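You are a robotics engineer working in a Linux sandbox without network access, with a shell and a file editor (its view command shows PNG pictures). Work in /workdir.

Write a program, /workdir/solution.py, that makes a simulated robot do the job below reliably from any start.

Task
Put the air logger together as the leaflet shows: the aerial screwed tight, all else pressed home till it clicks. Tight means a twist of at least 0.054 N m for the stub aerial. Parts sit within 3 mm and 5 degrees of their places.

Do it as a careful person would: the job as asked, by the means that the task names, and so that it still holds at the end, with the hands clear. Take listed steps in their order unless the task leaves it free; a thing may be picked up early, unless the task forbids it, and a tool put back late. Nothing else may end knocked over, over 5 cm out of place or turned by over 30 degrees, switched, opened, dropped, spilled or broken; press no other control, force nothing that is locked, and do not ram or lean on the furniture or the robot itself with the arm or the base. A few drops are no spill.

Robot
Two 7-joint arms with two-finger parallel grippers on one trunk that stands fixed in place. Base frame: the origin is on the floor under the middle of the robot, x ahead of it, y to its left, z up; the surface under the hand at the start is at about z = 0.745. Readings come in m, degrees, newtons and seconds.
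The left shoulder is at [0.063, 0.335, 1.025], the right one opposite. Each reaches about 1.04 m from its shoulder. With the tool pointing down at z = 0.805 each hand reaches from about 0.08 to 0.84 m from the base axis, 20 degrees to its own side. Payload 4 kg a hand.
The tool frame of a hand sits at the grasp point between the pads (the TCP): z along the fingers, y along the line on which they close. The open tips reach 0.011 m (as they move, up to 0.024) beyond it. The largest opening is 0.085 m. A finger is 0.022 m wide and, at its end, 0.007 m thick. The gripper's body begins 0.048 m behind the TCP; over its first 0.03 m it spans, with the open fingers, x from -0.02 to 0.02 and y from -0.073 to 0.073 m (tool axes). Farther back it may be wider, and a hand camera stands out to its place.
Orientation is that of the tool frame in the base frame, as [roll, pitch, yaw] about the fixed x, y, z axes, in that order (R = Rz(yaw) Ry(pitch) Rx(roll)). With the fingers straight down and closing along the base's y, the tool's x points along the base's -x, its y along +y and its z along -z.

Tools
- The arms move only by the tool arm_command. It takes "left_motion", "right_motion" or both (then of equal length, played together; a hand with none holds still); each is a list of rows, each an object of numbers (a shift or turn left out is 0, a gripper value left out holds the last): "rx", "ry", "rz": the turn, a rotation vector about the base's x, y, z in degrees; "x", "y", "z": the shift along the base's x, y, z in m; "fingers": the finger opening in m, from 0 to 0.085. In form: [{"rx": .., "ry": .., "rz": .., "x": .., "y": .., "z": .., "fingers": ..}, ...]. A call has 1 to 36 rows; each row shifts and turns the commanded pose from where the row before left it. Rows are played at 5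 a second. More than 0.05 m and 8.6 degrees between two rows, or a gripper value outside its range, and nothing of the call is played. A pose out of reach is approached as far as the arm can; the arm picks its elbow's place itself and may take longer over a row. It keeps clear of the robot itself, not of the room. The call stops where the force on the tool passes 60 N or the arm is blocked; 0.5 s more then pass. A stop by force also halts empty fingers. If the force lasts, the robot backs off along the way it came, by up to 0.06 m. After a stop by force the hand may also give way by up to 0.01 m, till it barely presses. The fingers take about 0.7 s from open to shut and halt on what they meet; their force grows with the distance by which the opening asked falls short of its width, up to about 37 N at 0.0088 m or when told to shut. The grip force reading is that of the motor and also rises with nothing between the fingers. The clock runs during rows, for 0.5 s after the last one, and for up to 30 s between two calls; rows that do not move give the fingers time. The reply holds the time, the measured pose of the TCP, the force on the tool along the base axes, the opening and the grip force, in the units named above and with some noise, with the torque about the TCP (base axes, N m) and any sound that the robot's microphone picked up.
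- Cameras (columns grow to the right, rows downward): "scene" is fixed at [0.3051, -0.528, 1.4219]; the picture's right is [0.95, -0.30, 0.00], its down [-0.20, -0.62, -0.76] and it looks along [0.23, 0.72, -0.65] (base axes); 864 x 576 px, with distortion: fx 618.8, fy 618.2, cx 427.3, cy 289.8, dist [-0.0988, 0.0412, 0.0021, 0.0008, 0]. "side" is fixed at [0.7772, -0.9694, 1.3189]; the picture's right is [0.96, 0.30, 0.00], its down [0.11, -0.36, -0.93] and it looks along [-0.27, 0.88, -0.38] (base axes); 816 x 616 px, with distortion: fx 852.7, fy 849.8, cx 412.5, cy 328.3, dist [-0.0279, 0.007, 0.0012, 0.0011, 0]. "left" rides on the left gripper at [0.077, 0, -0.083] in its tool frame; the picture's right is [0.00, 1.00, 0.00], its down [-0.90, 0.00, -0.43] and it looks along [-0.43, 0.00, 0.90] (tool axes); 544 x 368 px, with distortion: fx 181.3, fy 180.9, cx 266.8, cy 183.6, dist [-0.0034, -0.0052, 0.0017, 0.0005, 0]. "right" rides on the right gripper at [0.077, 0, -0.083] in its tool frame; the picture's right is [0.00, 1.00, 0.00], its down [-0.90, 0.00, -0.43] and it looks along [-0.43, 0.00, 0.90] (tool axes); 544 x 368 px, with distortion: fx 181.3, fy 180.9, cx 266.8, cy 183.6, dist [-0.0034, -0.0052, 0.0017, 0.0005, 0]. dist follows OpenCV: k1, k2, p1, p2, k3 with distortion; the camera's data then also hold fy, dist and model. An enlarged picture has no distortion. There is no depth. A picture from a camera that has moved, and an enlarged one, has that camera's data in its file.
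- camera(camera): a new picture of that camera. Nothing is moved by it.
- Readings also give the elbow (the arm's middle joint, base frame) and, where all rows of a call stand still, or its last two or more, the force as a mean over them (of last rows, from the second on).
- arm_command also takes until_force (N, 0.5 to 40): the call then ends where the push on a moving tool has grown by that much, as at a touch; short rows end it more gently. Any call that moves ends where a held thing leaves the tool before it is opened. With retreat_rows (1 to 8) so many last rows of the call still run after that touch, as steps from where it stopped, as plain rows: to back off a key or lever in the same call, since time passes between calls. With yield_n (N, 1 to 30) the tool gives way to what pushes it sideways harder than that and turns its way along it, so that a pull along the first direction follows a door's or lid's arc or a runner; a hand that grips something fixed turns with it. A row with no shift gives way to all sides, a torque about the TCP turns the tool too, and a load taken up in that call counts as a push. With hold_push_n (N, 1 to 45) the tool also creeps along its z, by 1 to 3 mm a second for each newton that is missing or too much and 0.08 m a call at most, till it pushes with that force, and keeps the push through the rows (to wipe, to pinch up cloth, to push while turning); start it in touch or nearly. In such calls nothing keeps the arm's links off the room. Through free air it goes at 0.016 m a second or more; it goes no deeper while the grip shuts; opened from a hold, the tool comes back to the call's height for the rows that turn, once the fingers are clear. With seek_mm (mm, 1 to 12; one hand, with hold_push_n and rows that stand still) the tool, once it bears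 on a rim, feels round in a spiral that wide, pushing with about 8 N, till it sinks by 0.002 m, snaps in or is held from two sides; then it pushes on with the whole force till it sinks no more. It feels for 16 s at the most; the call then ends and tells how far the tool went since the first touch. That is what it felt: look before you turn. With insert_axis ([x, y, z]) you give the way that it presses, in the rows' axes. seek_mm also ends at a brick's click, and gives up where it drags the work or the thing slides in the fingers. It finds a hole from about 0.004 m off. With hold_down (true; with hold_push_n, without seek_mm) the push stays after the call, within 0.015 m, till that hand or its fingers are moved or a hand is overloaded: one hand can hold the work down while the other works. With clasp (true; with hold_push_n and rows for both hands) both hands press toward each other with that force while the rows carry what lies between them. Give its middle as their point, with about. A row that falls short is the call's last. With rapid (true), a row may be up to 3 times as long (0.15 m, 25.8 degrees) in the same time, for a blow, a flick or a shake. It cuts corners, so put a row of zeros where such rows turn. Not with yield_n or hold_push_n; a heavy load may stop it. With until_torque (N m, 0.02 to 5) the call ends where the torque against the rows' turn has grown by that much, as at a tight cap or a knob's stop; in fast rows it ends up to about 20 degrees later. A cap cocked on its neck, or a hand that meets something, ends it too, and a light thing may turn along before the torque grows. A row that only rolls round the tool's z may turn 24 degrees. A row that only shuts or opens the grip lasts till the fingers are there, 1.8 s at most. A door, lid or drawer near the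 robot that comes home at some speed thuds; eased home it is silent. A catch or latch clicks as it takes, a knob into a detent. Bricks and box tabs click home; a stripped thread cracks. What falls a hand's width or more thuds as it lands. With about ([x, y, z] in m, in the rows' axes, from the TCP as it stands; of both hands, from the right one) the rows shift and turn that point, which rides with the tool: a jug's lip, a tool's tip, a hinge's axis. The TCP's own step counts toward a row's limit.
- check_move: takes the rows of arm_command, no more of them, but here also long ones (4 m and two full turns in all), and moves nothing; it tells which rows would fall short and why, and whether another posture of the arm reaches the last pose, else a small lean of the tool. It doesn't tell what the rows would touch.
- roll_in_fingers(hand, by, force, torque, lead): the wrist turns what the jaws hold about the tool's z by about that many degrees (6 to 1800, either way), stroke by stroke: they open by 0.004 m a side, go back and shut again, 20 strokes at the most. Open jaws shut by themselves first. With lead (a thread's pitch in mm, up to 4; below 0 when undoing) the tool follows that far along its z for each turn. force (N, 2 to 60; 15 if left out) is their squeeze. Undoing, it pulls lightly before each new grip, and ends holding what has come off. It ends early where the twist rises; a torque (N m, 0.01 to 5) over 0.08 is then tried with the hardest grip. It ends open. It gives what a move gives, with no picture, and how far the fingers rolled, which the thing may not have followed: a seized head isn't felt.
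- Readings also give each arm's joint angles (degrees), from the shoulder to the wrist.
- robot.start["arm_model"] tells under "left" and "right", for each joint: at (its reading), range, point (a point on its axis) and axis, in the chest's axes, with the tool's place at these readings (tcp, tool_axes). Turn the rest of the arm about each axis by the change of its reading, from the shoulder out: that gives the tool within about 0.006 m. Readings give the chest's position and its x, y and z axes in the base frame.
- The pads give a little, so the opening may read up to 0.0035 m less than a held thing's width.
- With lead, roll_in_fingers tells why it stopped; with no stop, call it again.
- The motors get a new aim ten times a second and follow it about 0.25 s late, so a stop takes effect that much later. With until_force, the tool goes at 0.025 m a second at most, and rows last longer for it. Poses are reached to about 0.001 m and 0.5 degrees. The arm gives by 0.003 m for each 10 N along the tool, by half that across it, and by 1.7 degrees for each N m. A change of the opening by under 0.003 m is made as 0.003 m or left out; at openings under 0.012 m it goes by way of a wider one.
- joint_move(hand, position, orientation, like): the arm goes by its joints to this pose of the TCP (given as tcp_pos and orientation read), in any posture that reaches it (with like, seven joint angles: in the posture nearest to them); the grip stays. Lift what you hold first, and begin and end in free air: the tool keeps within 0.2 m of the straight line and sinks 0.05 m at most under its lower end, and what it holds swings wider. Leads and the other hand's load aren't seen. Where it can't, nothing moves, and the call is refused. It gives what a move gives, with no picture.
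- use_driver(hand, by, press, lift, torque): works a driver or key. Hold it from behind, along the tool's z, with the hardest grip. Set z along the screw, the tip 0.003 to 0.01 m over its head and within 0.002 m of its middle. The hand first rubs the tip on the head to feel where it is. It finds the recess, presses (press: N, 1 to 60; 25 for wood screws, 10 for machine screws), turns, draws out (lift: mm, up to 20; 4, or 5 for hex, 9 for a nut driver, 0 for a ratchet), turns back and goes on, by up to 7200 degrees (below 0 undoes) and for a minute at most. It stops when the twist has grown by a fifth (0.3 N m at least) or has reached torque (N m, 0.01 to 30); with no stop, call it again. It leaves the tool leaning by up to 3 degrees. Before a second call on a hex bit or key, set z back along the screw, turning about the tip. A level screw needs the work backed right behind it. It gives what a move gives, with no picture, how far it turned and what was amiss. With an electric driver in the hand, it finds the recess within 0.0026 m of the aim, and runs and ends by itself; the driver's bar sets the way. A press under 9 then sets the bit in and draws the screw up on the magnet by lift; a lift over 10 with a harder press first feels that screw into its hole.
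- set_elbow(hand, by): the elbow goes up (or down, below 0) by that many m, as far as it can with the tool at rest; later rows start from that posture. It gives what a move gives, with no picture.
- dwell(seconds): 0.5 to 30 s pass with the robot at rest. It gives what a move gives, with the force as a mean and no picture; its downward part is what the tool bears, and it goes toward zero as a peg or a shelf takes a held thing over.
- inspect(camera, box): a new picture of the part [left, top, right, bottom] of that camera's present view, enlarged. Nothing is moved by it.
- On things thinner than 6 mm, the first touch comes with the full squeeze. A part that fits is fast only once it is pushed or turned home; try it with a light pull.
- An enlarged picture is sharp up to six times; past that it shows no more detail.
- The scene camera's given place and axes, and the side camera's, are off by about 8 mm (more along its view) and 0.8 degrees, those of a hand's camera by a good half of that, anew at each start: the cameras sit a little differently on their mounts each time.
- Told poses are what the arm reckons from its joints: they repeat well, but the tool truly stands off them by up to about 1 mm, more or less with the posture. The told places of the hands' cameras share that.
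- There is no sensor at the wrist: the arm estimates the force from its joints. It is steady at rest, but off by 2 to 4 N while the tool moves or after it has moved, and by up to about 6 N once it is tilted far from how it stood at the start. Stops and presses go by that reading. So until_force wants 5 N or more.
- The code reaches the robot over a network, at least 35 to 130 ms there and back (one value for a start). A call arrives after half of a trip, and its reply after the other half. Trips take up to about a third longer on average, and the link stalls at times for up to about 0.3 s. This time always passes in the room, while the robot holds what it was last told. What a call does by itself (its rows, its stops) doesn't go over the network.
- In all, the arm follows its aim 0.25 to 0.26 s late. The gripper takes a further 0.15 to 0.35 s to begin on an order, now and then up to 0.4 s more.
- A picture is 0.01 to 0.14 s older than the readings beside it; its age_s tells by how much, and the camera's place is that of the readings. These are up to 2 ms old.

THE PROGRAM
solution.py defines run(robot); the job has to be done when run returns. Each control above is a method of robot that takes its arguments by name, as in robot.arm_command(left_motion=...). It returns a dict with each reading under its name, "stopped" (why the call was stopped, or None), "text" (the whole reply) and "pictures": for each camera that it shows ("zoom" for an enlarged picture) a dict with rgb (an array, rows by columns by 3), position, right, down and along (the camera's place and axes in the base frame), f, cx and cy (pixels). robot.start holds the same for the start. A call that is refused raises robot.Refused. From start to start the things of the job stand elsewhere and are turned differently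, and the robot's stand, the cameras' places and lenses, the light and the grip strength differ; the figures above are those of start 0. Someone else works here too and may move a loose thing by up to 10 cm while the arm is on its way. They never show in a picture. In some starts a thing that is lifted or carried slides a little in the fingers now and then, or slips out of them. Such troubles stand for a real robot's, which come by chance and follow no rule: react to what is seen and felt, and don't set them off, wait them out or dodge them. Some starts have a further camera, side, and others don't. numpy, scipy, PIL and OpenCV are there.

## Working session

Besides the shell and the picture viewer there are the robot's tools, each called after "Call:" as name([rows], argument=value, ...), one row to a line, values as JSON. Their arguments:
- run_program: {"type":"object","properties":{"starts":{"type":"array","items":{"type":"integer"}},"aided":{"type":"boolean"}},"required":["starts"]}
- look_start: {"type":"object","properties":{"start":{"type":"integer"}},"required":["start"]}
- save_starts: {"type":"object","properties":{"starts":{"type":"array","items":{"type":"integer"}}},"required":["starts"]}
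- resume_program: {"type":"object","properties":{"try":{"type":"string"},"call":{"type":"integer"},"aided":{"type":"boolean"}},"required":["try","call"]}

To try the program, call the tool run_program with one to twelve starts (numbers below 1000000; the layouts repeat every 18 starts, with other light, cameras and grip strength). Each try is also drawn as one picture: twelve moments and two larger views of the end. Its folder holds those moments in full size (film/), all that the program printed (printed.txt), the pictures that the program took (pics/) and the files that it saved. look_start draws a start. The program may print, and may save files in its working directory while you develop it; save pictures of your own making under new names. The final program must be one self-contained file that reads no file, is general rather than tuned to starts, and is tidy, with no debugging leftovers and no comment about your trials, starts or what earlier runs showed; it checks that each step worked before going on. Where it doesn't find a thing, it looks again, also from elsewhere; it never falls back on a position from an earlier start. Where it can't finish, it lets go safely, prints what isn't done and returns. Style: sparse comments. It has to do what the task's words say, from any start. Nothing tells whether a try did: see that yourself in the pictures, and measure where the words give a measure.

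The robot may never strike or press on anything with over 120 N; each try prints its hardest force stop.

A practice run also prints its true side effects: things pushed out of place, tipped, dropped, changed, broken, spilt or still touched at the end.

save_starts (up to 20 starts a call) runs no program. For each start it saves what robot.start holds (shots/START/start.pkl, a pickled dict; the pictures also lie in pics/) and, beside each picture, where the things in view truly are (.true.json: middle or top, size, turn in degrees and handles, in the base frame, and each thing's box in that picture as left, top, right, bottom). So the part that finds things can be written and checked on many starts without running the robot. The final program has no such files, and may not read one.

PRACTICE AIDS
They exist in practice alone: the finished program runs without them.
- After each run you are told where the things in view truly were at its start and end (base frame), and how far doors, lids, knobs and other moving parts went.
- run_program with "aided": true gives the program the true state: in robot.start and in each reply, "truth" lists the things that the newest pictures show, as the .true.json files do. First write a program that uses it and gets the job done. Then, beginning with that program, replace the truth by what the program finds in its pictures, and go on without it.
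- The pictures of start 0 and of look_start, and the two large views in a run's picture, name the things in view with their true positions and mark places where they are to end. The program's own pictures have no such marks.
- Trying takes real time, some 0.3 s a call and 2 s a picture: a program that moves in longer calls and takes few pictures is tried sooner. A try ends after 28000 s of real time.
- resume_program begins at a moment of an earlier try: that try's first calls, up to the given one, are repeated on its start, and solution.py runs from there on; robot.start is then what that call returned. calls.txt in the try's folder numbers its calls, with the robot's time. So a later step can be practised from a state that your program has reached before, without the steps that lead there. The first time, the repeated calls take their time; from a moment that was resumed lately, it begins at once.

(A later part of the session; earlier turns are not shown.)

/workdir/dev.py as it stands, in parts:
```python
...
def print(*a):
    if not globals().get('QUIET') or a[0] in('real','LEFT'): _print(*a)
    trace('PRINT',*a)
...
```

Call:
run_program(starts=[1012,1013,1014,1015,1016,1017,1018,1019,1020,1021,1022,1023])

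```text
start 1012: the program ran to its end; ended at 592 s after 346 calls; force stops 0; side effects: none; picture: runs/034_start1012/film.png
truly, at the start (base frame, m): logger base middle [0.613, -0.099, 0.768], turned -86.0 degrees; battery pack middle [0.394, 0.379, 0.753], turned 48.0 degrees; dust sensor middle [0.379, 0.168, 0.753], turned -98.0 degrees; display module middle [0.451, 0.031, 0.757], turned -163.0 degrees; gas sensor middle [0.5, 0.106, 0.754], turned -26.0 degrees; logger cover middle [0.532, 0.223, 0.759], turned -173.0 degrees; inlet cap middle [0.544, 0.019, 0.753], turned -171.0 degrees; menu knob middle [0.346, 0.092, 0.753], turned -109.0 degrees; stub aerial middle [0.495, -0.093, 0.79], turned 78.0 degrees; aerial holder middle [0.495, -0.093, 0.752], turned -102.0 degrees; steel thumb nut middle [0.495, -0.458, 0.849], turned -90.0 degrees; fan guard middle [0.495, -0.5, 0.839], turned -90.0 degrees; dust filter middle [0.495, -0.5, 0.831], turned -90.0 degrees; fan shroud middle [0.495, -0.5, 0.822], turned -90.0 degrees; steel thumb nut middle [0.495, -0.542, 0.849], turned -90.0 degrees; file server middle [0.495, -0.5, 0.797], turned -90.0 degrees
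truly, at the end (base frame, m): logger base middle [0.613, -0.1, 0.768], turned -88.0 degrees; battery pack middle [0.611, -0.045, 0.761], turned -88.0 degrees; dust sensor middle [0.613, -0.082, 0.761], turned -178.0 degrees; display module middle [0.614, -0.122, 0.764], turned -88.0 degrees; gas sensor middle [0.615, -0.152, 0.762], turned 19.0 degrees; logger cover middle [0.613, -0.1, 0.765], turned -88.0 degrees; inlet cap middle [0.613, -0.082, 0.782], turned 132.0 degrees; menu knob middle [0.616, -0.171, 0.788], turned -62.0 degrees; stub aerial middle [0.61, -0.022, 0.819], turned 125.0 degrees; air logger leaflet middle [0.792, 0.095, 0.878], turned -83.0 degrees; aerial holder middle [0.495, -0.093, 0.752], turned -102.0 degrees
display: the display is not where it was
The logger is assembled.

start 1013: the program ran to its end; ended at 547 s after 322 calls; force stops 0; side effects: none; picture: runs/034_start1013/film.png
truly, at the start (base frame, m): logger base middle [0.443, 0.163, 0.768], turned 93.0 degrees; battery pack middle [0.635, 0.242, 0.753], turned -50.0 degrees; dust sensor middle [0.544, 0.396, 0.753], turned 87.0 degrees; display module middle [0.434, 0.338, 0.757], turned -35.0 degrees; gas sensor middle [0.343, 0.314, 0.754], turned 14.0 degrees; logger cover middle [0.391, -0.131, 0.759], turned -73.0 degrees; inlet cap middle [0.625, 0.101, 0.753], turned -166.0 degrees; menu knob middle [0.358, 0.039, 0.753], turned 157.0 degrees; stub aerial middle [0.627, -0.062, 0.79], turned 77.0 degrees; aerial holder middle [0.627, -0.062, 0.752], turned -103.0 degrees
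truly, at the end (base frame, m): logger base middle [0.47, 0.163, 0.768], turned 72.0 degrees; battery pack middle [0.453, 0.111, 0.761], turned 72.0 degrees; dust sensor middle [0.464, 0.146, 0.761], turned 162.0 degrees; display module middle [0.476, 0.184, 0.764], turned -108.0 degrees; gas sensor middle [0.486, 0.214, 0.762], turned -93.0 degrees; logger cover middle [0.47, 0.163, 0.765], turned 72.0 degrees; inlet cap middle [0.464, 0.146, 0.782], turned -74.0 degrees; menu knob middle [0.492, 0.232, 0.788], turned 89.0 degrees; stub aerial middle [0.446, 0.089, 0.819], turned 164.0 degrees; new fan middle [0.495, -0.5, 0.807], turned -90.0 degrees; aerial holder middle [0.627, -0.062, 0.752], turned -103.0 degrees; file server middle [0.495, -0.5, 0.797], turned -90.0 degrees; clogged fan middle [0.385, -0.67, 0.755], turned -90.0 degrees
aerial: the base is not where it was
The logger is assembled.

start 1014: the program ran to its end; ended at 598 s after 355 calls; force stops 0; side effects: none; picture: runs/034_start1014/film.png
truly, at the start (base frame, m): logger base middle [0.569, 0.143, 0.768], turned -91.0 degrees; battery pack middle [0.598, 0.335, 0.753], turned -161.0 degrees; dust sensor middle [0.503, 0.277, 0.753], turned 68.0 degrees; display module middle [0.457, 0.159, 0.757], turned 64.0 degrees; gas sensor middle [0.473, 0.082, 0.754], turned -50.0 degrees; logger cover middle [0.444, -0.13, 0.759], turned -127.0 degrees; inlet cap middle [0.604, -0.15, 0.753], turned -99.0 degrees; menu knob middle [0.665, 0.126, 0.753], turned 31.0 degrees; stub aerial middle [0.637, -0.04, 0.79], turned 57.0 degrees; aerial holder middle [0.637, -0.04, 0.752], turned -123.0 degrees; steel thumb nut middle [0.595, -0.458, 0.849], turned -90.0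 degrees; fan guard middle [0.595, -0.5, 0.839], turned -90.0 degrees; dust filter middle [0.595, -0.5, 0.831], turned -90.0 degrees; fan shroud middle [0.595, -0.5, 0.822], turned -90.0 degrees; new fan middle [0.595, -0.5, 0.807], turned -90.0 degrees; steel thumb nut middle [0.595, -0.542, 0.849], turned -90.0 degrees
truly, at the end (base frame, m): logger base middle [0.57, 0.144, 0.768], turned -90.0 degrees; battery pack middle [0.57, 0.199, 0.761], turned 90.0 degrees; dust sensor middle [0.57, 0.162, 0.761], turned 0.0 degrees; display module middle [0.57, 0.122, 0.764], turned 90.0 degrees; gas sensor middle [0.571, 0.091, 0.762], turned 74.0 degrees; logger cover middle [0.57, 0.144, 0.765], turned -90.0 degrees; inlet cap middle [0.57, 0.162, 0.782], turned -157.0 degrees; menu knob middle [0.571, 0.072, 0.788], turned -75.0 degrees; stub aerial middle [0.57, 0.222, 0.819], turned 122.0 degrees; air logger leaflet middle [0.87, 0.148, 0.878], turned -102.0 degrees; aerial holder middle [0.637, -0.04, 0.752], turned -123.0 degrees; steel thumb nut middle [0.595, -0.458, 0.849], turned -90.0 degrees; fan guard middle [0.595, -0.5, 0.839], turned -90.0 degrees; dust filter middle [0.595, -0.5, 0.831], turned -90.0 degrees; fan shroud middle [0.595, -0.5, 0.822], turned -90.0 degrees; new fan middle [0.595, -0.5, 0.807], turned -90.0 degrees
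The logger is assembled.

start 1015: the program ran to its end; ended at 593 s after 353 calls; force stops 0; side effects: none; picture: runs/034_start1015/film.png
truly, at the start (base frame, m): logger base middle [0.63, 0.363, 0.768], turned -26.0 degrees; battery pack middle [0.464, 0.212, 0.753], turned -90.0 degrees; dust sensor middle [0.462, 0.321, 0.753], turned 21.0 degrees; display module middle [0.561, 0.203, 0.757], turned 155.0 degrees; gas sensor middle [0.577, 0.102, 0.754], turned -82.0 degrees; logger cover middle [0.724, 0.168, 0.759], turned 99.0 degrees; inlet cap middle [0.514, 0.078, 0.753], turned 7.0 degrees; menu knob middle [0.709, -0.022, 0.753], turned 24.0 degrees; stub aerial middle [0.586, -0.112, 0.79], turned 67.0 degrees; aerial holder middle [0.586, -0.112, 0.752], turned -113.0 degrees
truly, at the end (base frame, m): logger base middle [0.626, 0.357, 0.768], turned -30.0 degrees; battery pack middle [0.578, 0.385, 0.761], turned -30.0 degrees; dust sensor middle [0.61, 0.366, 0.761], turned -30.0 degrees; display module middle [0.645, 0.346, 0.764], turned -30.0 degrees; gas sensor middle [0.672, 0.33, 0.762], turned 97.0 degrees; logger cover middle [0.626, 0.357, 0.765], turned -30.0 degrees; inlet cap middle [0.61, 0.366, 0.782], turned 10.0 degrees; menu knob middle [0.688, 0.321, 0.788], turned -109.0 degrees; stub aerial middle [0.558, 0.396, 0.819], turned 122.0 degrees; steel thumb nut middle [0.595, -0.458, 0.849], turned -90.0 degrees; fan guard middle [0.595, -0.5, 0.839], turned -90.0 degrees; dust filter middle [0.595, -0.5, 0.831], turned -90.0 degrees; steel thumb nut middle [0.595, -0.542, 0.849], turned -90.0 degrees; fan shroud middle [0.595, -0.5, 0.822], turned -90.0 degrees; new fan middle [0.595, -0.5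, 0.807], turned -90.0 degrees
The logger is assembled.

start 1016: the program ran to its end; ended at 577 s after 320 calls; force stops 0; side effects: none; picture: runs/034_start1016/film.png
truly, at the start (base frame, m): logger base middle [0.492, 0.198, 0.768], turned 162.0 degrees; battery pack middle [0.448, 0.377, 0.753], turned -142.0 degrees; dust sensor middle [0.478, 0.107, 0.753], turned -99.0 degrees; display module middle [0.669, 0.205, 0.757], turned 127.0 degrees; gas sensor middle [0.505, 0.288, 0.754], turned 131.0 degrees; logger cover middle [0.4, 0.0, 0.759], turned -96.0 degrees; inlet cap middle [0.54, 0.364, 0.753], turned -79.0 degrees; menu knob middle [0.673, 0.128, 0.753], turned -171.0 degrees; stub aerial middle [0.579, 0.012, 0.79], turned 101.0 degrees; aerial holder middle [0.579, 0.012, 0.752], turned -79.0 degrees; steel thumb nut middle [0.545, -0.408, 0.849], turned -90.0 degrees; air logger leaflet middle [0.837, 0.044, 0.878], turned -80.0 degrees; fan guard middle [0.545, -0.45, 0.839], turned -90.0 degrees; dust filter middle [0.545, -0.45, 0.831], turned -90.0 degrees
truly, at the end (base frame, m): logger base middle [0.49, 0.204, 0.768], turned 160.0 degrees; battery pack middle [0.542, 0.185, 0.761], turned -20.0 degrees; dust sensor middle [0.507, 0.197, 0.761], turned 70.0 degrees; display module middle [0.47, 0.211, 0.764], turned 159.0 degrees; gas sensor middle [0.44, 0.222, 0.762], turned 113.0 degrees; logger cover middle [0.49, 0.204, 0.765], turned 160.0 degrees; inlet cap middle [0.507, 0.197, 0.782], turned 81.0 degrees; menu knob middle [0.423, 0.229, 0.788], turned -125.0 degrees; stub aerial middle [0.563, 0.177, 0.819], turned -144.0 degrees; aerial holder middle [0.579, 0.012, 0.752], turned -79.0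 degrees; air logger leaflet middle [0.837, 0.044, 0.878], turned -80.0 degrees; file server middle [0.545, -0.45, 0.797], turned -90.0 degrees; clogged fan middle [0.435, -0.62, 0.755], turned -90.0 degrees
The logger is assembled.

start 1017: the program ran to its end; ended at 559 s after 332 calls; force stops 0; side effects: none; picture: runs/034_start1017/film.png
truly, at the start (base frame, m): logger base middle [0.47, 0.114, 0.768], turned -86.0 degrees; battery pack middle [0.451, 0.279, 0.753], turned 96.0 degrees; dust sensor middle [0.34, 0.192, 0.753], turned 43.0 degrees; display module middle [0.293, -0.018, 0.757], turned -81.0 degrees; gas sensor middle [0.503, 0.398, 0.754], turned 138.0 degrees; logger cover middle [0.376, 0.017, 0.759], turned 82.0 degrees; inlet cap middle [0.35, 0.281, 0.753], turned -81.0 degrees; menu knob middle [0.396, 0.151, 0.753], turned 98.0 degrees; stub aerial middle [0.494, -0.063, 0.79], turned 103.0 degrees; aerial holder middle [0.494, -0.063, 0.752], turned -77.0 degrees; air logger leaflet middle [0.729, 0.023, 0.878], turned -88.0 degrees
truly, at the end (base frame, m): logger base middle [0.47, 0.116, 0.768], turned -84.0 degrees; battery pack middle [0.464, 0.171, 0.761], turned 96.0 degrees; dust sensor middle [0.468, 0.134, 0.761], turned 6.0 degrees; display module middle [0.472, 0.094, 0.764], turned 96.0 degrees; gas sensor middle [0.475, 0.063, 0.762], turned -134.0 degrees; logger cover middle [0.47, 0.116, 0.765], turned -84.0 degrees; inlet cap middle [0.468, 0.134, 0.782], turned -151.0 degrees; menu knob middle [0.477, 0.044, 0.788], turned -160.0 degrees; stub aerial middle [0.462, 0.193, 0.819], turned -163.0 degrees; steel thumb nut middle [0.495, -0.458, 0.849], turned -90.0 degrees; air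 logger leaflet middle [0.729, 0.023, 0.878], turned -88.0 degrees; fan guard middle [0.495, -0.5, 0.839], turned -90.0 degrees; aerial holder middle [0.494, -0.063, 0.752], turned -77.0 degrees; dust filter middle [0.495, -0.5, 0.831], turned -90.0 degrees; steel thumb nut middle [0.495, -0.542, 0.849], turned -90.0 degrees; fan shroud middle [0.495, -0.5, 0.822], turned -90.0 degrees
cover: the cover is not where it was
The logger is assembled.

start 1018: the program ran to its end; ended at 696 s after 401 calls; force stops 0; side effects: none; picture: runs/034_start1018/film.png
truly, at the start (base frame, m): logger base middle [0.532, 0.219, 0.768], turned 88.0 degrees; battery pack middle [0.419, 0.297, 0.753], turned -80.0 degrees; dust sensor middle [0.571, 0.377, 0.753], turned 41.0 degrees; display module middle [0.637, 0.299, 0.757], turned -121.0 degrees; gas sensor middle [0.359, 0.269, 0.754], turned 52.0 degrees; logger cover middle [0.353, 0.068, 0.759], turned -96.0 degrees; inlet cap middle [0.465, 0.107, 0.753], turned 64.0 degrees; menu knob middle [0.503, 0.031, 0.753], turned 160.0 degrees; stub aerial middle [0.593, -0.001, 0.79], turned 106.0 degrees; aerial holder middle [0.593, -0.001, 0.752], turned -74.0 degrees
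truly, at the end (base frame, m): logger base middle [0.535, 0.222, 0.768], turned 85.0 degrees; battery pack middle [0.53, 0.167, 0.761], turned 84.0 degrees; dust sensor middle [0.534, 0.204, 0.761], turned 174.0 degrees; display module middle [0.537, 0.244, 0.764], turned 85.0 degrees; gas sensor middle [0.54, 0.274, 0.762], turned -29.0 degrees; logger cover middle [0.535, 0.222, 0.765], turned 85.0 degrees; inlet cap middle [0.534, 0.204, 0.782], turned 162.0 degrees; menu knob middle [0.542, 0.293, 0.788], turned 101.0 degrees; stub aerial middle [0.528, 0.144, 0.819], turned -79.0 degrees; aerial holder middle [0.593, -0.001, 0.752], turned -74.0 degrees; air logger leaflet middle [0.783, 0.007, 0.878], turned -87.0 degrees; steel thumb nut middle [0.495, -0.458, 0.849], turned -90.0 degrees; fan guard middle [0.495, -0.5, 0.839], turned -90.0 degrees; dust filter middle [0.495, -0.5, 0.831], turned -90.0 degrees; fan shroud middle [0.495, -0.5, 0.822], turned -90.0 degrees; new fan middle [0.495, -0.5, 0.807], turned -90.0 degrees
dust sensor: it slipped out of the fingers
dust sensor: it slipped out of the fingers
The logger is assembled.

start 1019: the program ran to its end; ended at 601 s after 348 calls; force stops 0; side effects: none; picture: runs/034_start1019/film.png
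truly, at the start (base frame, m): logger base middle [0.481, 0.186, 0.768], turned -85.0 degrees; battery pack middle [0.354, 0.211, 0.753], turned -63.0 degrees; dust sensor middle [0.616, 0.096, 0.753], turned 104.0 degrees; display module middle [0.395, 0.325, 0.757], turned -72.0 degrees; gas sensor middle [0.426, 0.067, 0.754], turned 75.0 degrees; logger cover middle [0.358, -0.09, 0.759], turned 73.0 degrees; inlet cap middle [0.521, 0.043, 0.753], turned -178.0 degrees; menu knob middle [0.461, -0.139, 0.753], turned -167.0 degrees; stub aerial middle [0.502, -0.033, 0.79], turned 88.0 degrees; aerial holder middle [0.502, -0.033, 0.752], turned -92.0 degrees; steel thumb nut middle [0.495, -0.458, 0.849], turned -90.0 degrees; air logger leaflet middle [0.788, 0.208, 0.878], turned -87.0 degrees; fan guard middle [0.495, -0.5, 0.839], turned -90.0 degrees; dust filter middle [0.495, -0.5, 0.831], turned -90.0 degrees; fan shroud middle [0.495, -0.5, 0.822], turned -90.0 degrees; new fan middle [0.495, -0.5, 0.807], turned -90.0 degrees
truly, at the end (base frame, m): logger base middle [0.481, 0.188, 0.768], turned -84.0 degrees; battery pack middle [0.475, 0.243, 0.761], turned -84.0 degrees; dust sensor middle [0.479, 0.206, 0.761], turned 96.0 degrees; display module middle [0.483, 0.166, 0.764], turned 96.0 degrees; gas sensor middle [0.486, 0.136, 0.762], turned -159.0 degrees; logger cover middle [0.481, 0.188, 0.765], turned -84.0 degrees; inlet cap middle [0.479, 0.206, 0.782], turned 142.0 degrees; menu knob middle [0.488, 0.117, 0.788], turned -36.0 degrees; stub aerial middle [0.473, 0.266, 0.819], turned 129.0 degrees; steel thumb nut middle [0.495, -0.458, 0.849], turned -90.0 degrees; air logger leaflet middle [0.788, 0.208, 0.878], turned -87.0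 degrees; fan guard middle [0.495, -0.5, 0.839], turned -90.0 degrees; dust filter middle [0.495, -0.5, 0.831], turned -90.0 degrees; steel thumb nut middle [0.495, -0.542, 0.849], turned -90.0 degrees; fan shroud middle [0.495, -0.5, 0.822], turned -90.0 degrees; new fan middle [0.495, -0.5, 0.807], turned -90.0 degrees
battery: the battery is not where it was
battery: it slipped out of the fingers
The logger is assembled.

start 1020: the program ran to its end; ended at 547 s after 321 calls; force stops 0; side effects: none; picture: runs/034_start1020/film.png
truly, at the start (base frame, m): logger base middle [0.585, 0.335, 0.768], turned 120.0 degrees; battery pack middle [0.54, 0.057, 0.753], turned -33.0 degrees; dust sensor middle [0.407, 0.247, 0.753], turned -72.0 degrees; display module middle [0.524, 0.136, 0.757], turned 5.0 degrees; gas sensor middle [0.535, -0.042, 0.754], turned 101.0 degrees; logger cover middle [0.396, 0.067, 0.759], turned 40.0 degrees; inlet cap middle [0.308, 0.186, 0.753], turned 66.0 degrees; menu knob middle [0.383, -0.045, 0.753], turned -18.0 degrees; stub aerial middle [0.438, -0.102, 0.79], turned 96.0 degrees; aerial holder middle [0.438, -0.102, 0.752], turned -84.0 degrees; air logger leaflet middle [0.796, 0.084, 0.878], turned -94.0 degrees; steel thumb nut middle [0.495, -0.458, 0.849], turned -90.0 degrees
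truly, at the end (base frame, m): logger base middle [0.587, 0.335, 0.768], turned 119.0 degrees; battery pack middle [0.613, 0.287, 0.761], turned 119.0 degrees; dust sensor middle [0.595, 0.32, 0.761], turned 29.0 degrees; display module middle [0.576, 0.355, 0.764], turned -61.0 degrees; gas sensor middle [0.561, 0.382, 0.762], turned 72.0 degrees; logger cover middle [0.587, 0.335, 0.765], turned 119.0 degrees; inlet cap middle [0.595, 0.32, 0.782], turned -143.0 degrees; menu knob middle [0.552, 0.399, 0.788], turned 2.0 degrees; stub aerial middle [0.624, 0.267, 0.819], turned -64.0 degrees; air logger leaflet middle [0.796, 0.084, 0.878], turned -94.0 degrees; steel thumb nut middle [0.495, -0.458, 0.849], turned -90.0 degrees; fan guard middle [0.495, -0.5, 0.839], turned -90.0 degrees; dust filter middle [0.495, -0.5, 0.831], turned -90.0 degrees; fan shroud middle [0.495, -0.5, 0.822], turned -90.0 degrees; new fan middle [0.495, -0.5, 0.807], turned -90.0 degrees; file server middle [0.495, -0.5, 0.797], turned -90.0 degrees
The logger is assembled.

start 1021: the program ran to its end; ended at 544 s after 328 calls; force stops 0; side effects: none; picture: runs/034_start1021/film.png
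truly, at the start (base frame, m): logger base middle [0.453, 0.113, 0.768], turned -86.0 degrees; battery pack middle [0.449, 0.245, 0.753], turned 68.0 degrees; dust sensor middle [0.571, 0.19, 0.753], turned -152.0 degrees; display module middle [0.445, 0.308, 0.757], turned 72.0 degrees; gas sensor middle [0.334, 0.232, 0.754], turned 139.0 degrees; logger cover middle [0.355, -0.096, 0.759], turned -75.0 degrees; inlet cap middle [0.587, -0.004, 0.753], turned -60.0 degrees; menu knob middle [0.365, 0.138, 0.753], turned -19.0 degrees; stub aerial middle [0.366, 0.058, 0.79], turned 76.0 degrees; aerial holder middle [0.366, 0.058, 0.752], turned -104.0 degrees; air logger leaflet middle [0.735, 0.21, 0.878], turned -87.0 degrees; steel thumb nut middle [0.445, -0.458, 0.849], turned -90.0 degrees
truly, at the end (base frame, m): logger base middle [0.449, 0.113, 0.768], turned -89.0 degrees; battery pack middle [0.448, 0.168, 0.761], turned -89.0 degrees; dust sensor middle [0.448, 0.131, 0.761], turned 91.0 degrees; display module middle [0.449, 0.091, 0.764], turned 91.0 degrees; gas sensor middle [0.45, 0.06, 0.762], turned -110.0 degrees; logger cover middle [0.449, 0.113, 0.765], turned -89.0 degrees; inlet cap middle [0.448, 0.131, 0.782], turned 20.0 degrees; menu knob middle [0.45, 0.041, 0.788], turned 105.0 degrees; stub aerial middle [0.447, 0.191, 0.819], turned 86.0 degrees; aerial holder middle [0.366, 0.058, 0.752], turned -104.0 degrees; steel thumb nut middle [0.445, -0.458, 0.849], turned -90.0 degrees; fan guard middle [0.445, -0.5, 0.839], turned -90.0 degrees; air logger leaflet middle [0.735, 0.21, 0.878], turned -87.0 degrees; dust filter middle [0.445, -0.5, 0.831], turned -90.0 degrees; steel thumb nut middle [0.445, -0.542, 0.849], turned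 -90.0 degrees; fan shroud middle [0.445, -0.5, 0.822], turned -90.0 degrees
The logger is assembled.

start 1022: the program ran to its end; ended at 609 s after 356 calls; force stops 0; side effects: none; picture: runs/034_start1022/film.png
truly, at the start (base frame, m): logger base middle [0.534, 0.19, 0.768], turned -44.0 degrees; battery pack middle [0.309, 0.356, 0.753], turned -67.0 degrees; dust sensor middle [0.56, 0.339, 0.753], turned -10.0 degrees; display module middle [0.386, -0.083, 0.757], turned -150.0 degrees; gas sensor middle [0.513, 0.304, 0.754], turned -74.0 degrees; logger cover middle [0.325, 0.063, 0.759], turned 108.0 degrees; inlet cap middle [0.377, -0.151, 0.753], turned 3.0 degrees; menu knob middle [0.457, 0.002, 0.753], turned 150.0 degrees; stub aerial middle [0.51, -0.053, 0.79], turned 93.0 degrees; aerial holder middle [0.51, -0.053, 0.752], turned -87.0 degrees; air logger leaflet middle [0.747, 0.189, 0.878], turned -89.0 degrees
truly, at the end (base frame, m): logger base middle [0.503, 0.223, 0.768], turned -44.0 degrees; battery pack middle [0.463, 0.261, 0.761], turned -44.0 degrees; dust sensor middle [0.49, 0.235, 0.761], turned -44.0 degrees; display module middle [0.519, 0.208, 0.764], turned -44.0 degrees; gas sensor middle [0.541, 0.186, 0.762], turned 32.0 degrees; logger cover middle [0.503, 0.223, 0.765], turned -44.0 degrees; inlet cap middle [0.49, 0.235, 0.782], turned 20.0 degrees; menu knob middle [0.555, 0.173, 0.788], turned -58.0 degrees; stub aerial middle [0.447, 0.277, 0.819], turned 126.0 degrees; steel thumb nut middle [0.495, -0.458, 0.849], turned -90.0 degrees; air logger leaflet middle [0.747, 0.189, 0.878], turned -89.0 degrees; fan guard middle [0.495, -0.5, 0.839], turned -90.0 degrees;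 dust filter middle [0.495, -0.5, 0.831], turned -90.0 degrees; steel thumb nut middle [0.495, -0.542, 0.849], turned -90.0 degrees; fan shroud middle [0.495, -0.5, 0.822], turned -90.0 degrees; new fan middle [0.495, -0.5, 0.807], turned -90.0 degrees
battery: the base is not where it was
The logger is assembled.

start 1023: the program ran to its end; ended at 534 s after 314 calls; force stops 0; side effects: none; picture: runs/034_start1023/film.png
truly, at the start (base frame, m): logger base middle [0.522, 0.166, 0.768], turned -94.0 degrees; battery pack middle [0.399, 0.169, 0.753], turned -157.0 degrees; dust sensor middle [0.536, 0.388, 0.753], turned -172.0 degrees; display module middle [0.617, 0.152, 0.757], turned -24.0 degrees; gas sensor middle [0.518, 0.288, 0.754], turned 146.0 degrees; logger cover middle [0.384, -0.094, 0.759], turned 88.0 degrees; inlet cap middle [0.474, 0.333, 0.753], turned 177.0 degrees; menu knob middle [0.601, -0.05, 0.753], turned 143.0 degrees; stub aerial middle [0.618, 0.055, 0.79], turned 58.0 degrees; aerial holder middle [0.618, 0.055, 0.752], turned -122.0 degrees
truly, at the end (base frame, m): logger base middle [0.526, 0.167, 0.768], turned -91.0 degrees; battery pack middle [0.527, 0.222, 0.761], turned 89.0 degrees; dust sensor middle [0.526, 0.185, 0.761], turned 89.0 degrees; display module middle [0.525, 0.145, 0.764], turned 89.0 degrees; gas sensor middle [0.525, 0.114, 0.762], turned -48.0 degrees; logger cover middle [0.526, 0.167, 0.765], turned -91.0 degrees; inlet cap middle [0.526, 0.185, 0.782], turned 83.0 degrees; menu knob middle [0.524, 0.095, 0.788], turned -102.0 degrees; stub aerial middle [0.527, 0.245, 0.819], turned 126.0 degrees; aerial holder middle [0.618, 0.055, 0.752], turned -122.0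 degrees; air logger leaflet middle [0.803, 0.131, 0.878], turned -91.0 degrees; file server middle [0.545, -0.45, 0.797], turned -90.0 degrees; clogged fan middle [0.435, -0.62, 0.755], turned -90.0 degrees
The logger is assembled.
```

View /workdir/runs/034_start1013/film.png

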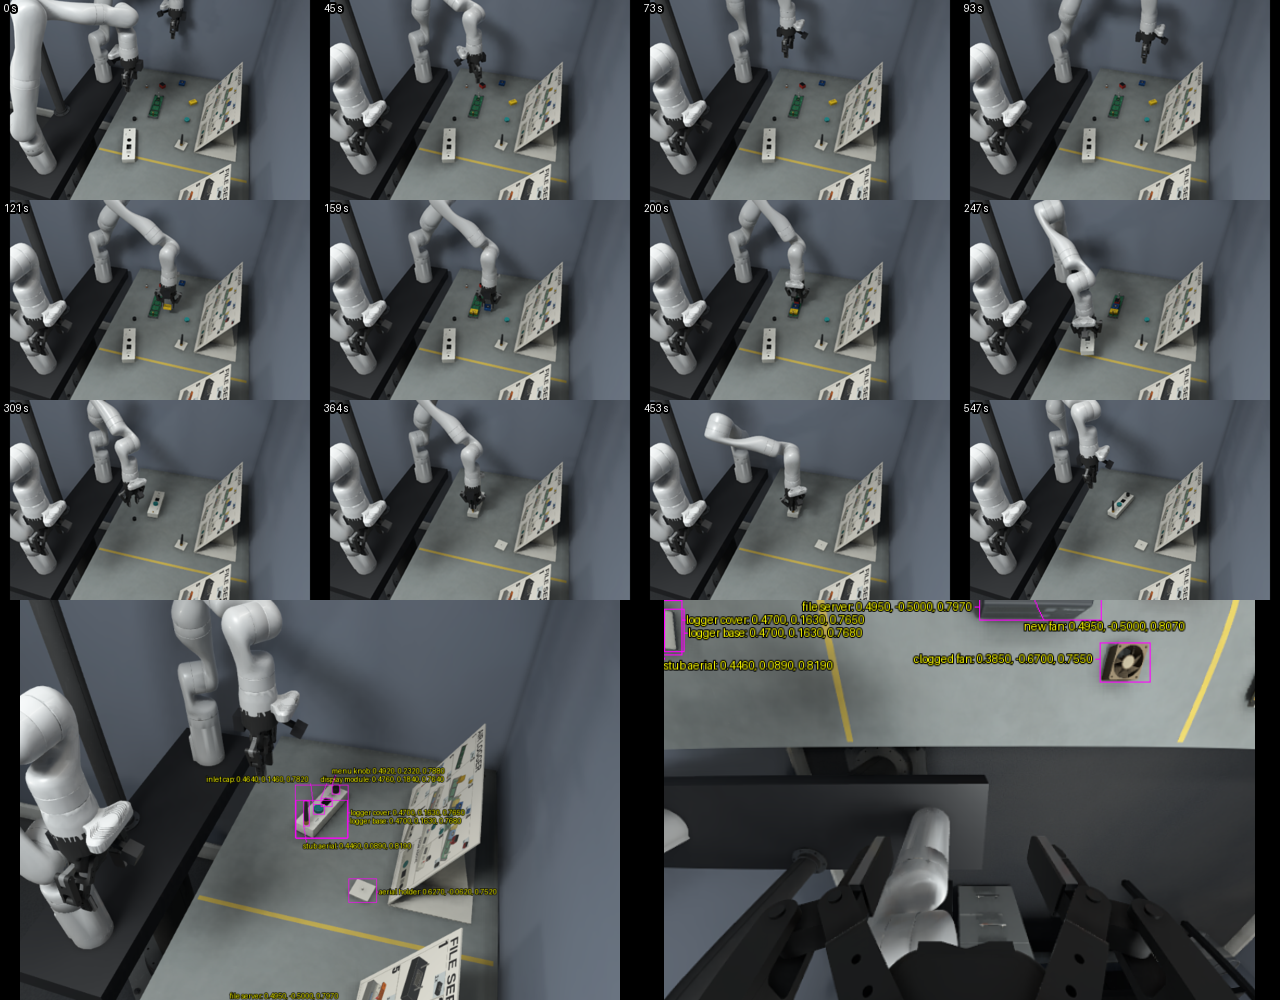

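View /workdir/runs/034_start1018/film.png

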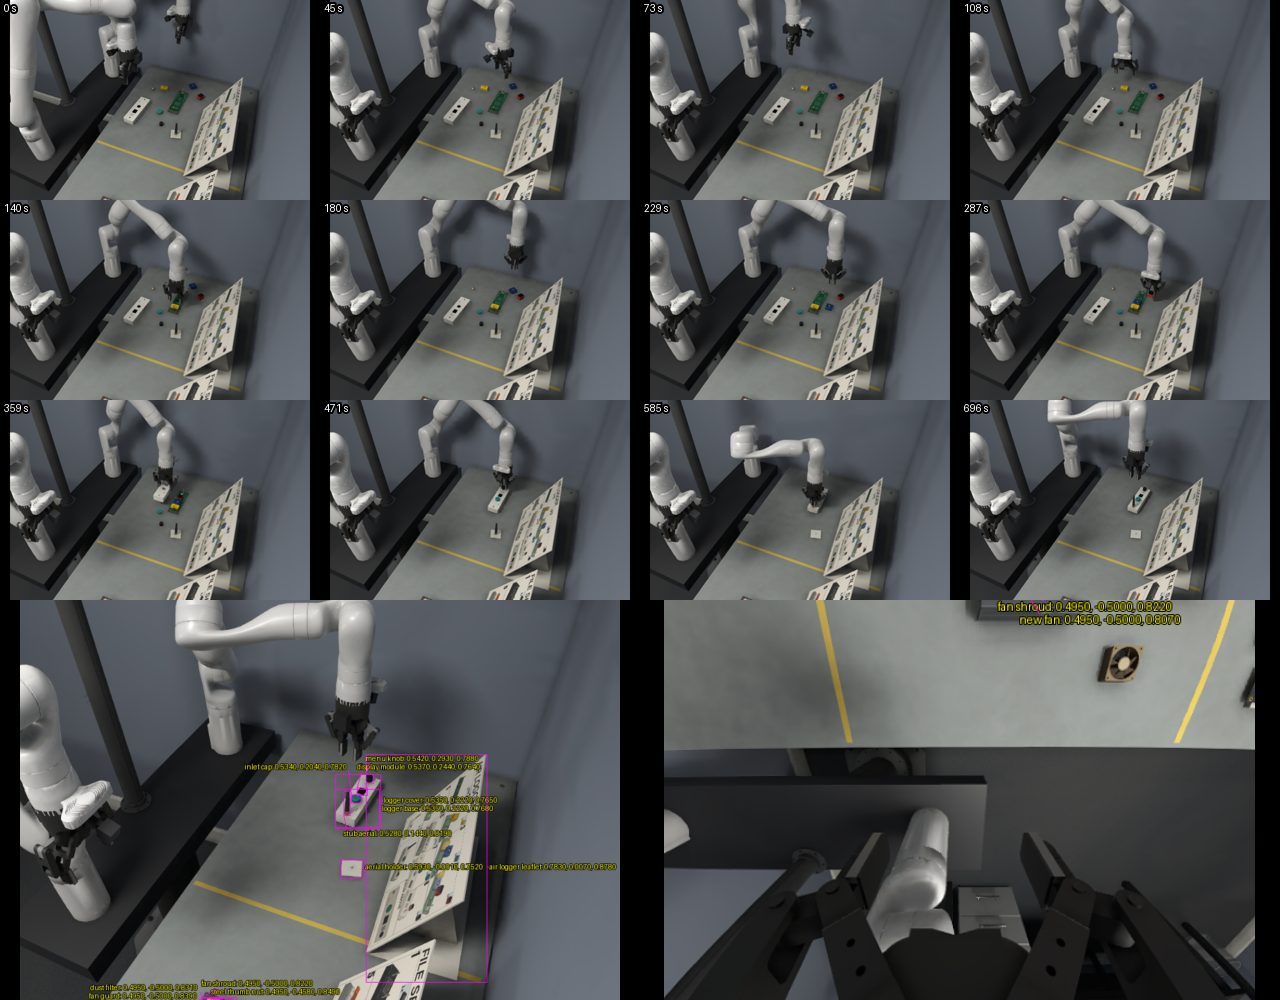

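```bash
cd /workdir && cp solution.py final_034.py && cp -r src src_034 && ls runs/034_start1013 runs/034_start1013/film && tail -45 runs/034_start1013/calls.txt | cut -c1-220; cat /tmp/t30a.txt | cut -c1-200
```

```text
runs/034_start1013:
calls.txt
film
film.png
pics
printed.txt
solution.py

runs/034_start1013/film:
00_0s.png
01_45s.png
02_73s.png
03_93s.png
04_121s.png
05_159s.png
06_200s.png
07_247s.png
08_309s.png
09_364s.png
10_453s.png
11_547s.png
278 444.9 s arm_command
279 445.9 s arm_command
280 447.3 s arm_command
281 448.1 s arm_command
282 452.9 s arm_command
283 454.6 s arm_command
284 456.6 s arm_command
285 459.8 s arm_command
286 460.8 s arm_command
287 462.0 s arm_command
288 462.8 s arm_command
289 467.6 s arm_command
290 468.6 s arm_command
291 469.8 s arm_command
292 473.0 s arm_command
293 474.0 s arm_command
294 482.6 s roll_in_fingers
295 485.6 s arm_command
296 486.6 s arm_command
297 503.8 s roll_in_fingers
298 506.1 s arm_command
299 507.1 s arm_command
300 518.9 s roll_in_fingers
301 519.9 s arm_command
302 520.9 s arm_command
303 522.1 s arm_command
304 522.9 s arm_command
305 523.9 s arm_command
306 524.9 s arm_command
307 526.1 s arm_command
308 527.5 s arm_command
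309 527.6 s inspect
310 530.2 s arm_command
311 534.1 s joint_move
312 534.2 s inspect
313 536.7 s joint_move
314 536.8 s inspect
315 539.0 s joint_move
316 539.1 s inspect
317 541.8 s joint_move
318 541.9 s inspect
319 543.2 s inspect
320 545.7 s inspect
321 546.1 s inspect
322 547.4 s arm_command
0 gas 91:l50 l0 (6s) | gas 180:swap r130 swap l50 l0 (9s)
1 menu90:l90 swap r50 r0 (10s) | menu180:l140 swap B swap l90 swap r50 r0 (12s)
2 aeri93:l90 l50 l0 (10s) | disp180:l180 l140 l50 l0 (10s)
3 disp90:l50 l0 (3s) | disp90:l50 l0 (3s)
4 inle180:l140 l50 l0 (8s) | inle90:l0 l90 settle70 l20 l0 (12s)
5 batt90:swap r50 r0 (5s) | batt180:l140 swap r50 r0 (7s)
6 dust90:l90 l50 l0 (7s) | dust180:l140 swap r50 swap l0 (7s)
missing 7 aerial holder
missing 7 aerial holder
7 cove180:l140 swap r35 swap l0 (8s) | cove90:l90 settle50 l0 (4s)
8 cove0:l0 (0s) | gas 91:l90 l50 l0 (14s)
9 gas 180:l140 l90 l50 l0 (24s) | menu90:l0 l90 l50 l0 (12s)
10 menu180:l140 l50 l0 (11s) | aeri93:l0 l90 l50 l0 (14s)
11 disp180:swap r140 swap l50 l0 (7s) | disp90:l50 l0 (4s)
12 disp90:l90 swap r50 swap l0 (7s) | inle180:l140 l50 l0 (12s)
13 inle90:l0 l50 l0 (7s) | batt90:l90 l50 l0 (8s)
14 batt180:l140 l50 l0 (9s) | dust90:l90 l50 l0 (10s)
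missing 15 aerial holder
missing 15 aerial holder
15 dust180:l180 swap r140 r50 r0 (13s) | cove180:l140 swap r50 r0 (12s)
16 cove90:swap r90 settle50 r0 (6s) | cove0:l0 (0s)
17 gas 91:swap r50 r0 (8s) | gas 180:l140 swap r40 r0 (15s)
```

```bash
cd /workdir && cat runs/033_start7/printed.txt | tail -8 | cut -c1-400; ls runs/033_start7; for d in runs/031_*; do echo $d; grep -E "^roll|^DONE aerial" $d/trace.txt | cut -c1-200; done; grep -B2 -A14 "^roll" runs/031_start1001/trace.txt | cut -c1-330 | head -60
```

```text
LEFT ['cover', 'inlet cap', 'menu knob', 'aerial']
real 2422 cpu 665 pictures 204
calls.txt
film
film.png
log.pkl
pics
printed.txt
solution.py
trace.txt
runs/031_start1000
roll None 144.0
roll the twist at the wrist rose to the torque asked for 111.0
roll the twist at the wrist rose to the torque asked for 2.0
DONE aerial [] 0.86 height [-0.02 -0.16  0.49] 
runs/031_start1001
roll None 144.0
roll the twist at the wrist rose to the torque asked for 111.0
roll the twist at the wrist rose to the torque asked for 1.0
DONE aerial [] 0.86 height [0.21 0.08 0.59] 
runs/031_start1002
roll None 144.0
roll the twist at the wrist rose to the torque asked for 111.0
roll the twist at the wrist rose to the torque asked for 2.0
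DONE aerial [] 0.86 height [-0.02 -0.19 -0.53] 
runs/031_start1003
roll None 144.0
roll the twist at the wrist rose to the torque asked for 111.0
roll the twist at the wrist rose to the torque asked for 2.0
DONE aerial [] 0.85 height [ 0.05 -0.    0.26] 
runs/031_start1004
roll None 144.0
roll the twist at the wrist rose to the torque asked for 111.0
roll the twist at the wrist rose to the torque asked for 2.0
DONE aerial [] 0.86 height [ 0.11 -0.05  1.38] 
runs/031_start1005
roll None 144.0
roll the twist at the wrist rose to the torque asked for 111.0
roll the twist at the wrist rose to the torque asked for 1.0
DONE aerial [] 0.89 height [0.05 0.02 0.26] 
runs/031_start1006
roll None 144.0
roll the twist at the wrist rose to the torque asked for 111.0
roll the twist at the wrist rose to the torque asked for 2.0
DONE aerial [] 0.88 height [-0.04 -0.33 -0.62] 
runs/031_start1007
roll None 144.0
roll None 144.0
roll the twist at the wrist rose to the torque asked for 2.0
roll the twist at the wrist rose to the torque asked for 1.0
DONE aerial [] 0.85 height [-0.17 -0.08  0.15] 
runs/031_start1008
runs/031_start1009
roll None 144.0
roll the twist at the wrist rose to the torque asked for 111.0
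roll the twist at the wrist rose to the torque asked for 2.0
DONE aerial [] 0.8 height [-0.06 -0.35  0.51] 
runs/031_start1010
roll None 144.0
roll the twist at the wrist rose to the torque asked for 111.0
roll the twist at the wrist rose to the torque asked for 1.0
DONE aerial [] 0.88 height [-0.03 -0.4   1.54] 
DONE aerial [] 0.84 height [-0.03 -0.31  1.17] 
runs/031_start1011
roll None 144.0
roll the twist at the wrist rose to the torque asked for 111.0
roll the twist at the wrist rose to the torque asked for 2.0
DONE aerial [] 0.87 height [-0.03  0.02  0.7 ] 
stroke 0.8000000000000006 [ 55.8  71.2  93.7 111.8 -71.2  86.3  21.9] 
  [293] 450s fasten/screw l [472.9 265.  818.6] [-179.9, 0.1, -109.7] o=18.7 F=[-0.9, 0.8, -0.4] Tq=[-0.13, -0.03, 0.06] {'by': 144, 'force': 30, 'torque': 0.07, 'lead': 1.0}   {'fingers rolled': 144.0, 'strokes': 2}
roll None 144.0
  [294] 453s screw/wind_back l [472.2 265.2 818.1] [180.0, -0.4, 34.7] o=18.7 F=[-1.0, -0.2, -0.9] Tq=[-0.04, -0.14, 0.03]    
  [295] 454s screw/wind_back l [472.4 264.7 818.6] [179.9, -0.3, 34.6] o=18.7 F=[-0.8, -0.3, -1.1] Tq=[-0.03, -0.1, 0.03]    
  [296] 471s fasten/screw l [472.2 265.3 817.6] [179.9, -0.3, -43.5] o=18.7 F=[-2.0, 0.3, -0.6] Tq=[-0.21, -0.24, 0.04] {'by': 144, 'force': 30, 'torque': 0.07, 'lead': 1.0}  STOP the twist at the wrist rose to the torque asked for {'fingers rolled': 111.0, 'strokes': 3}
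roll the twist at the wrist rose to the torque asked for 111.0
  [297] 473s screw/wind_back l [472.1 265.7 817.8] [179.6, 0.1, 34.9] o=18.7 F=[-0.9, 0.7, -0.9] Tq=[-0.17, -0.11, 0.14]    
  [298] 474s screw/wind_back l [472.5 265.  818.7] [-179.9, 0.0, 34.8] o=18.7 F=[-1.8, 1.2, -1.4] Tq=[-0.2, -0.18, 0.14]    
  [299] 485s fasten/screw l [472.4 264.9 818.7] [-179.9, 0.0, 32.2] o=18.7 F=[-0.6, 0.3, -0.5] Tq=[-0.14, -0.09, 0.06] {'by': 144, 'force': 30, 'torque': 0.07, 'lead': 1.0}  STOP the twist at the wrist rose to the torque asked for {'fingers rolled': 1.0, 'strokes': 2}
roll the twist at the wrist rose to the torque asked for 1.0
  [300] 486s screw/wind_back l [472.5 264.9 818.7] [-179.9, 0.0, 34.7] o=18.7 F=[-1.2, 1.4, -0.4] Tq=[-0.34, -0.18, -0.06]    
  [301] 487s screw/wind_back l [472.4 264.9 818.7] [-179.9, 0.0, 34.7] o=18.7 F=[-1.3, 1.4, -0.4] Tq=[-0.34, -0.2, -0.06]    
  [302] 488s stroke/fingers l [472.4 264.9 818.8] [-179.9, 0.0, 34.7] o=12.2 F=[-1.1, 1.4, -0.4] Tq=[-0.33, -0.14, -0.06]    
  [303] 489s screw/stroke l [472.4 264.9 818.7] [-180.0, 0.0, 34.7] o=12.2 F=[-4.1, 1.4, 13.3] Tq=[-0.32, -0.04, -0.07]    
  [304] 490s screw/stroke l [472.7 265.3 817.8] [-179.8, 0.0, 26.0] o=11.9 F=[-3.2, 0.7, 11.0] Tq=[-0.32, -0.09, 0.19]    
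  [305] 491s screw/stroke l [472.7 265.3 817.9] [-179.9, 0.0, 26.0] o=11.9 F=[-0.9, 0.9, -1.8] Tq=[-0.31, -0.15, 0.16]    
  [306] 492s stroke/fingers l [472.7 265.3 817.9] [-179.8, 0.0, 26.0] o=21.2 F=[-0.9, 1.1, -1.8] Tq=[-0.31, -0.14, 0.15]    
  [307] 494s fasten/screw l [472.6 265.2 893.7] [-179.9, 0.0, 26.1] o=21.2 F=[-1.6, -0.5, -2.4] Tq=[-0.02, -0.31, 0.0]    
recheck base 0.91 [477.33 186.89 745.     0.     0.   -86.14] [ 0.31 -1.48 -0.77] 
DONE aerial [] 0.86 height [0.21 0.08 0.59] 
  [310] 495s back_off/fingers l [472.6 265.2 893.4] [-179.9, 0.0, 26.0] o=29.2 F=[-1.5, -0.5, -2.3]    
  [311] 496s back_off/rise l [472.2 264.8 922.9] [-179.9, -0.1, 26.0] o=29.2 F=[-1.3, 0.2, -2.1]    
  [312] 497s withdraw/rise l [472.2 265.4 993.1] [-179.9, -0.1, 26.1] o=29.2 F=[-2.8, 1.5, -1.1]    
PRINT The logger is assembled.
```

```bash
cd /workdir && ls exp | tr '\n' ' '; cat > exp/r1.py <<'EOF'
import numpy as np, math
from scipy.spatial.transform import Rotation
def run(robot):
    H='left'
    def show(tag,r):
        t={x['name']:x for x in robot.camera(camera='scene')['truth']}
        b,a=t['logger base'],t['stub aerial']
        print(tag,'| base',b['yaw'],b['centre'],'aerial',a['yaw'],'rel',round((a['yaw']-b['yaw'])%360,1),a['foot_top_z'],'| yaw',r[H+'_orientation'],r[H+'_tcp_pos'],'o',r[H+'_opening'],'F',r[H+'_force'],'Tq',r[H+'_torque'],r['stopped'],r.get('fingers rolled'),r.get('strokes'),r.get('heard'))
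        return r
    r=show('start',robot.start); y0=r[H+'_orientation'][2]; z0=r[H+'_tcp_pos'][2]
    def back(r):
        d=(y0-r[H+'_orientation'][2])%360
        if d>300: d-=360
        n=max(1,math.ceil(abs(d)/24))
        return robot.arm_command(left_motion=[{'rz':d/n}]*n+[{}])
    for k in range(3):
        r=show('roll',robot.roll_in_fingers(hand=H,by=144,force=30,torque=0.07,lead=1.0))
        if k==2: print(r['text'])
        r=back(r)
    r=show('grip',robot.arm_command(left_motion=[{'fingers':0.008}]))
    r=show('down',robot.arm_command(left_motion=[{'z':-0.006}]))
    r=show('turn',robot.arm_command(left_motion=[{'rz':-4.5}]*2))
    r=show('up',robot.arm_command(left_motion=[{'z':0.006},{}]))
    r=show('open',robot.arm_command(left_motion=[{'fingers':0.0214}]))
EOF
cp exp/r1.py solution.py
```

```text
R.pkl ba.pkl ba.py chaos.py chaos2.py charts.pkl collect.py d1.pkl dims.py dims2.py fallen.pkl fallen_aerial.pkl head.py lib0.py lib1.py mk_fallen.py o0.txt o1.txt off.py r0.pkl r1.pkl reach.py scale.py scale2.py t1.py t10.py t11.py t12.py t13.py t14.py t15.py t16.py t17.py t18.py t19.py t2.py t20.py t21.py t22.py t23.py t24.py t25.py t26.py t27.py t28.py t29.py t3.py t30.py t31.py t32.py t33.py t34.py t35.py t36.out t36.py t37.py t4.py t5.py t6.py t7.py t8.py t9.py 
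```

Call:
resume_program(try="034_start1013", call=293, aided=true)

```text
start 1013: the program ran to its end; ended at 523 s after 20 calls; force stops 0; side effects: none; picture: runs/035_start1013/film.png
truly, at the start (base frame, m): logger base middle [0.443, 0.163, 0.768], turned 93.0 degrees; battery pack middle [0.635, 0.242, 0.753], turned -50.0 degrees; dust sensor middle [0.544, 0.396, 0.753], turned 87.0 degrees; display module middle [0.434, 0.338, 0.757], turned -35.0 degrees; gas sensor middle [0.343, 0.314, 0.754], turned 14.0 degrees; logger cover middle [0.391, -0.131, 0.759], turned -73.0 degrees; inlet cap middle [0.625, 0.101, 0.753], turned -166.0 degrees; menu knob middle [0.358, 0.039, 0.753], turned 157.0 degrees; stub aerial middle [0.627, -0.062, 0.79], turned 77.0 degrees; aerial holder middle [0.627, -0.062, 0.752], turned -103.0 degrees
truly, at the end (base frame, m): logger base middle [0.444, 0.166, 0.768], turned 91.0 degrees; battery pack middle [0.445, 0.111, 0.761], turned 91.0 degrees; dust sensor middle [0.445, 0.148, 0.761], turned -179.0 degrees; display module middle [0.444, 0.188, 0.764], turned -89.0 degrees; gas sensor middle [0.444, 0.219, 0.762], turned -74.0 degrees; logger cover middle [0.444, 0.166, 0.765], turned 91.0 degrees; inlet cap middle [0.445, 0.148, 0.782], turned -56.0 degrees; menu knob middle [0.443, 0.238, 0.788], turned 108.0 degrees; stub aerial middle [0.445, 0.088, 0.819], turned -174.0 degrees; aerial holder middle [0.627, -0.062, 0.752], turned -103.0 degrees; air logger leaflet middle [0.792, 0.12, 0.878], turned -91.0 degrees; fan shroud middle [0.495, -0.5, 0.822], turned -90.0 degrees; new fan middle [0.495, -0.5, 0.807], turned -90.0 degrees; file server middle [0.495, -0.5,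 0.797], turned -90.0 degrees; clogged fan middle [0.385, -0.67, 0.755], turned -90.0 degrees
30.0 rel 238.0 [0.78, 0.858] | yaw [179.8, 0.0, -51.7] [0.4457, 0.0881, 0.8191] o 0.0188 F [-1.0, -1.0, -0.7] Tq [0.19, -0.2, 0.07] None 144.0 2 None
roll | base 91.0 [0.444, 0.166, 0.768] aerial -170.0 rel 99.0 [0.78, 0.858] | yaw [179.8, -0.4, 12.5] [0.4458, 0.0881, 0.8186] o 0.0188 F [-3.3, -0.8, -1.8] Tq [0.09, -0.65, 0.09] the twist at the wrist rose to the torque asked for 111.0 3 None
roll | base 91.0 [0.445, 0.166, 0.768] aerial -174.0 rel 95.0 [0.78, 0.858] | yaw [-179.9, -0.5, 89.8] [0.4457, 0.0887, 0.8182] o 0.0188 F [-2.0, 1.0, -0.1] Tq [-0.18, -0.43, -0.09] the twist at the wrist rose to the torque asked for 1.0 2 None
clock: 515.9
left_tcp_pos: [0.4457, 0.0887, 0.8182]
left_orientation: [-179.9, -0.5, 89.8]
left_force: [-2.0, 1.0, -0.1]
left_mean force: [-2.0, 0.95, -0.01]
left_torque: [-0.18, -0.43, -0.09]
left_opening: 0.0188
left_finger_force: 0.1
left_joint angles: [75.9, 67.0, 85.9, 104.1, -67.9, 80.7, -64.3]
left_elbow: [0.1659, -0.045, 1.183]
right_tcp_pos: [0.2399, -0.39, 1.0602]
right_orientation: [179.9, -0.1, 0.2]
right_force: [0.3, 0.7, -1.3]
right_mean force: [0.29, 0.76, -1.4]
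right_torque: [0.02, 0.23, 0.02]
right_opening: 0.0853
right_finger_force: 0.0
right_joint angles: [10.0, -18.5, 18.9, 117.8, 6.1, 79.7, 7.2]
right_elbow: [-0.0689, -0.3591, 1.4238]
chest position: [-0.0001, 0.0002, 1.0249]
chest axes: [[1.0, 0.0, 0.0], [0.0, 1.0, 0.0], [0.0, 0.0, 1.0]]
fingers rolled: 1.0
strokes: 2
stopped: the twist at the wrist rose to the torque asked for
grip | base 91.0 [0.445, 0.166, 0.768] aerial -174.0 rel 95.0 [0.78, 0.858] | yaw [-179.9, -0.5, 92.2] [0.4457, 0.0887, 0.8182] o 0.0124 F [-1.0, 0.4, -0.8] Tq [-0.17, -0.27, -0.15] None None None None
down | base 91.0 [0.445, 0.166, 0.768] aerial -174.0 rel 95.0 [0.78, 0.858] | yaw [-179.9, -0.5, 92.2] [0.4458, 0.0888, 0.8181] o 0.0124 F [-3.7, 1.4, 11.8] Tq [-0.1, -0.18, -0.16] None None None None
turn | base 91.0 [0.445, 0.166, 0.768] aerial -174.0 rel 95.0 [0.78, 0.858] | yaw [-179.9, -0.2, 83.5] [0.4458, 0.0885, 0.8176] o 0.012 F [-3.3, -0.7, 9.5] Tq [0.2, -0.26, 0.01] None None None None
up | base 91.0 [0.445, 0.166, 0.768] aerial -174.0 rel 95.0 [0.78, 0.858] | yaw [-179.9, -0.2, 83.4] [0.4458, 0.0885, 0.8176] o 0.012 F [-1.2, -1.5, -1.3] Tq [0.14, -0.34, 0.0] None None None None
open | base 91.0 [0.444, 0.166, 0.768] aerial -174.0 rel 95.0 [0.78, 0.858] | yaw [-179.7, -0.7, 83.4] [0.4456, 0.0886, 0.818] o 0.0212 F [-2.6, -1.4, -1.1] Tq [0.1, -0.49, -0.15] None None None None
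```

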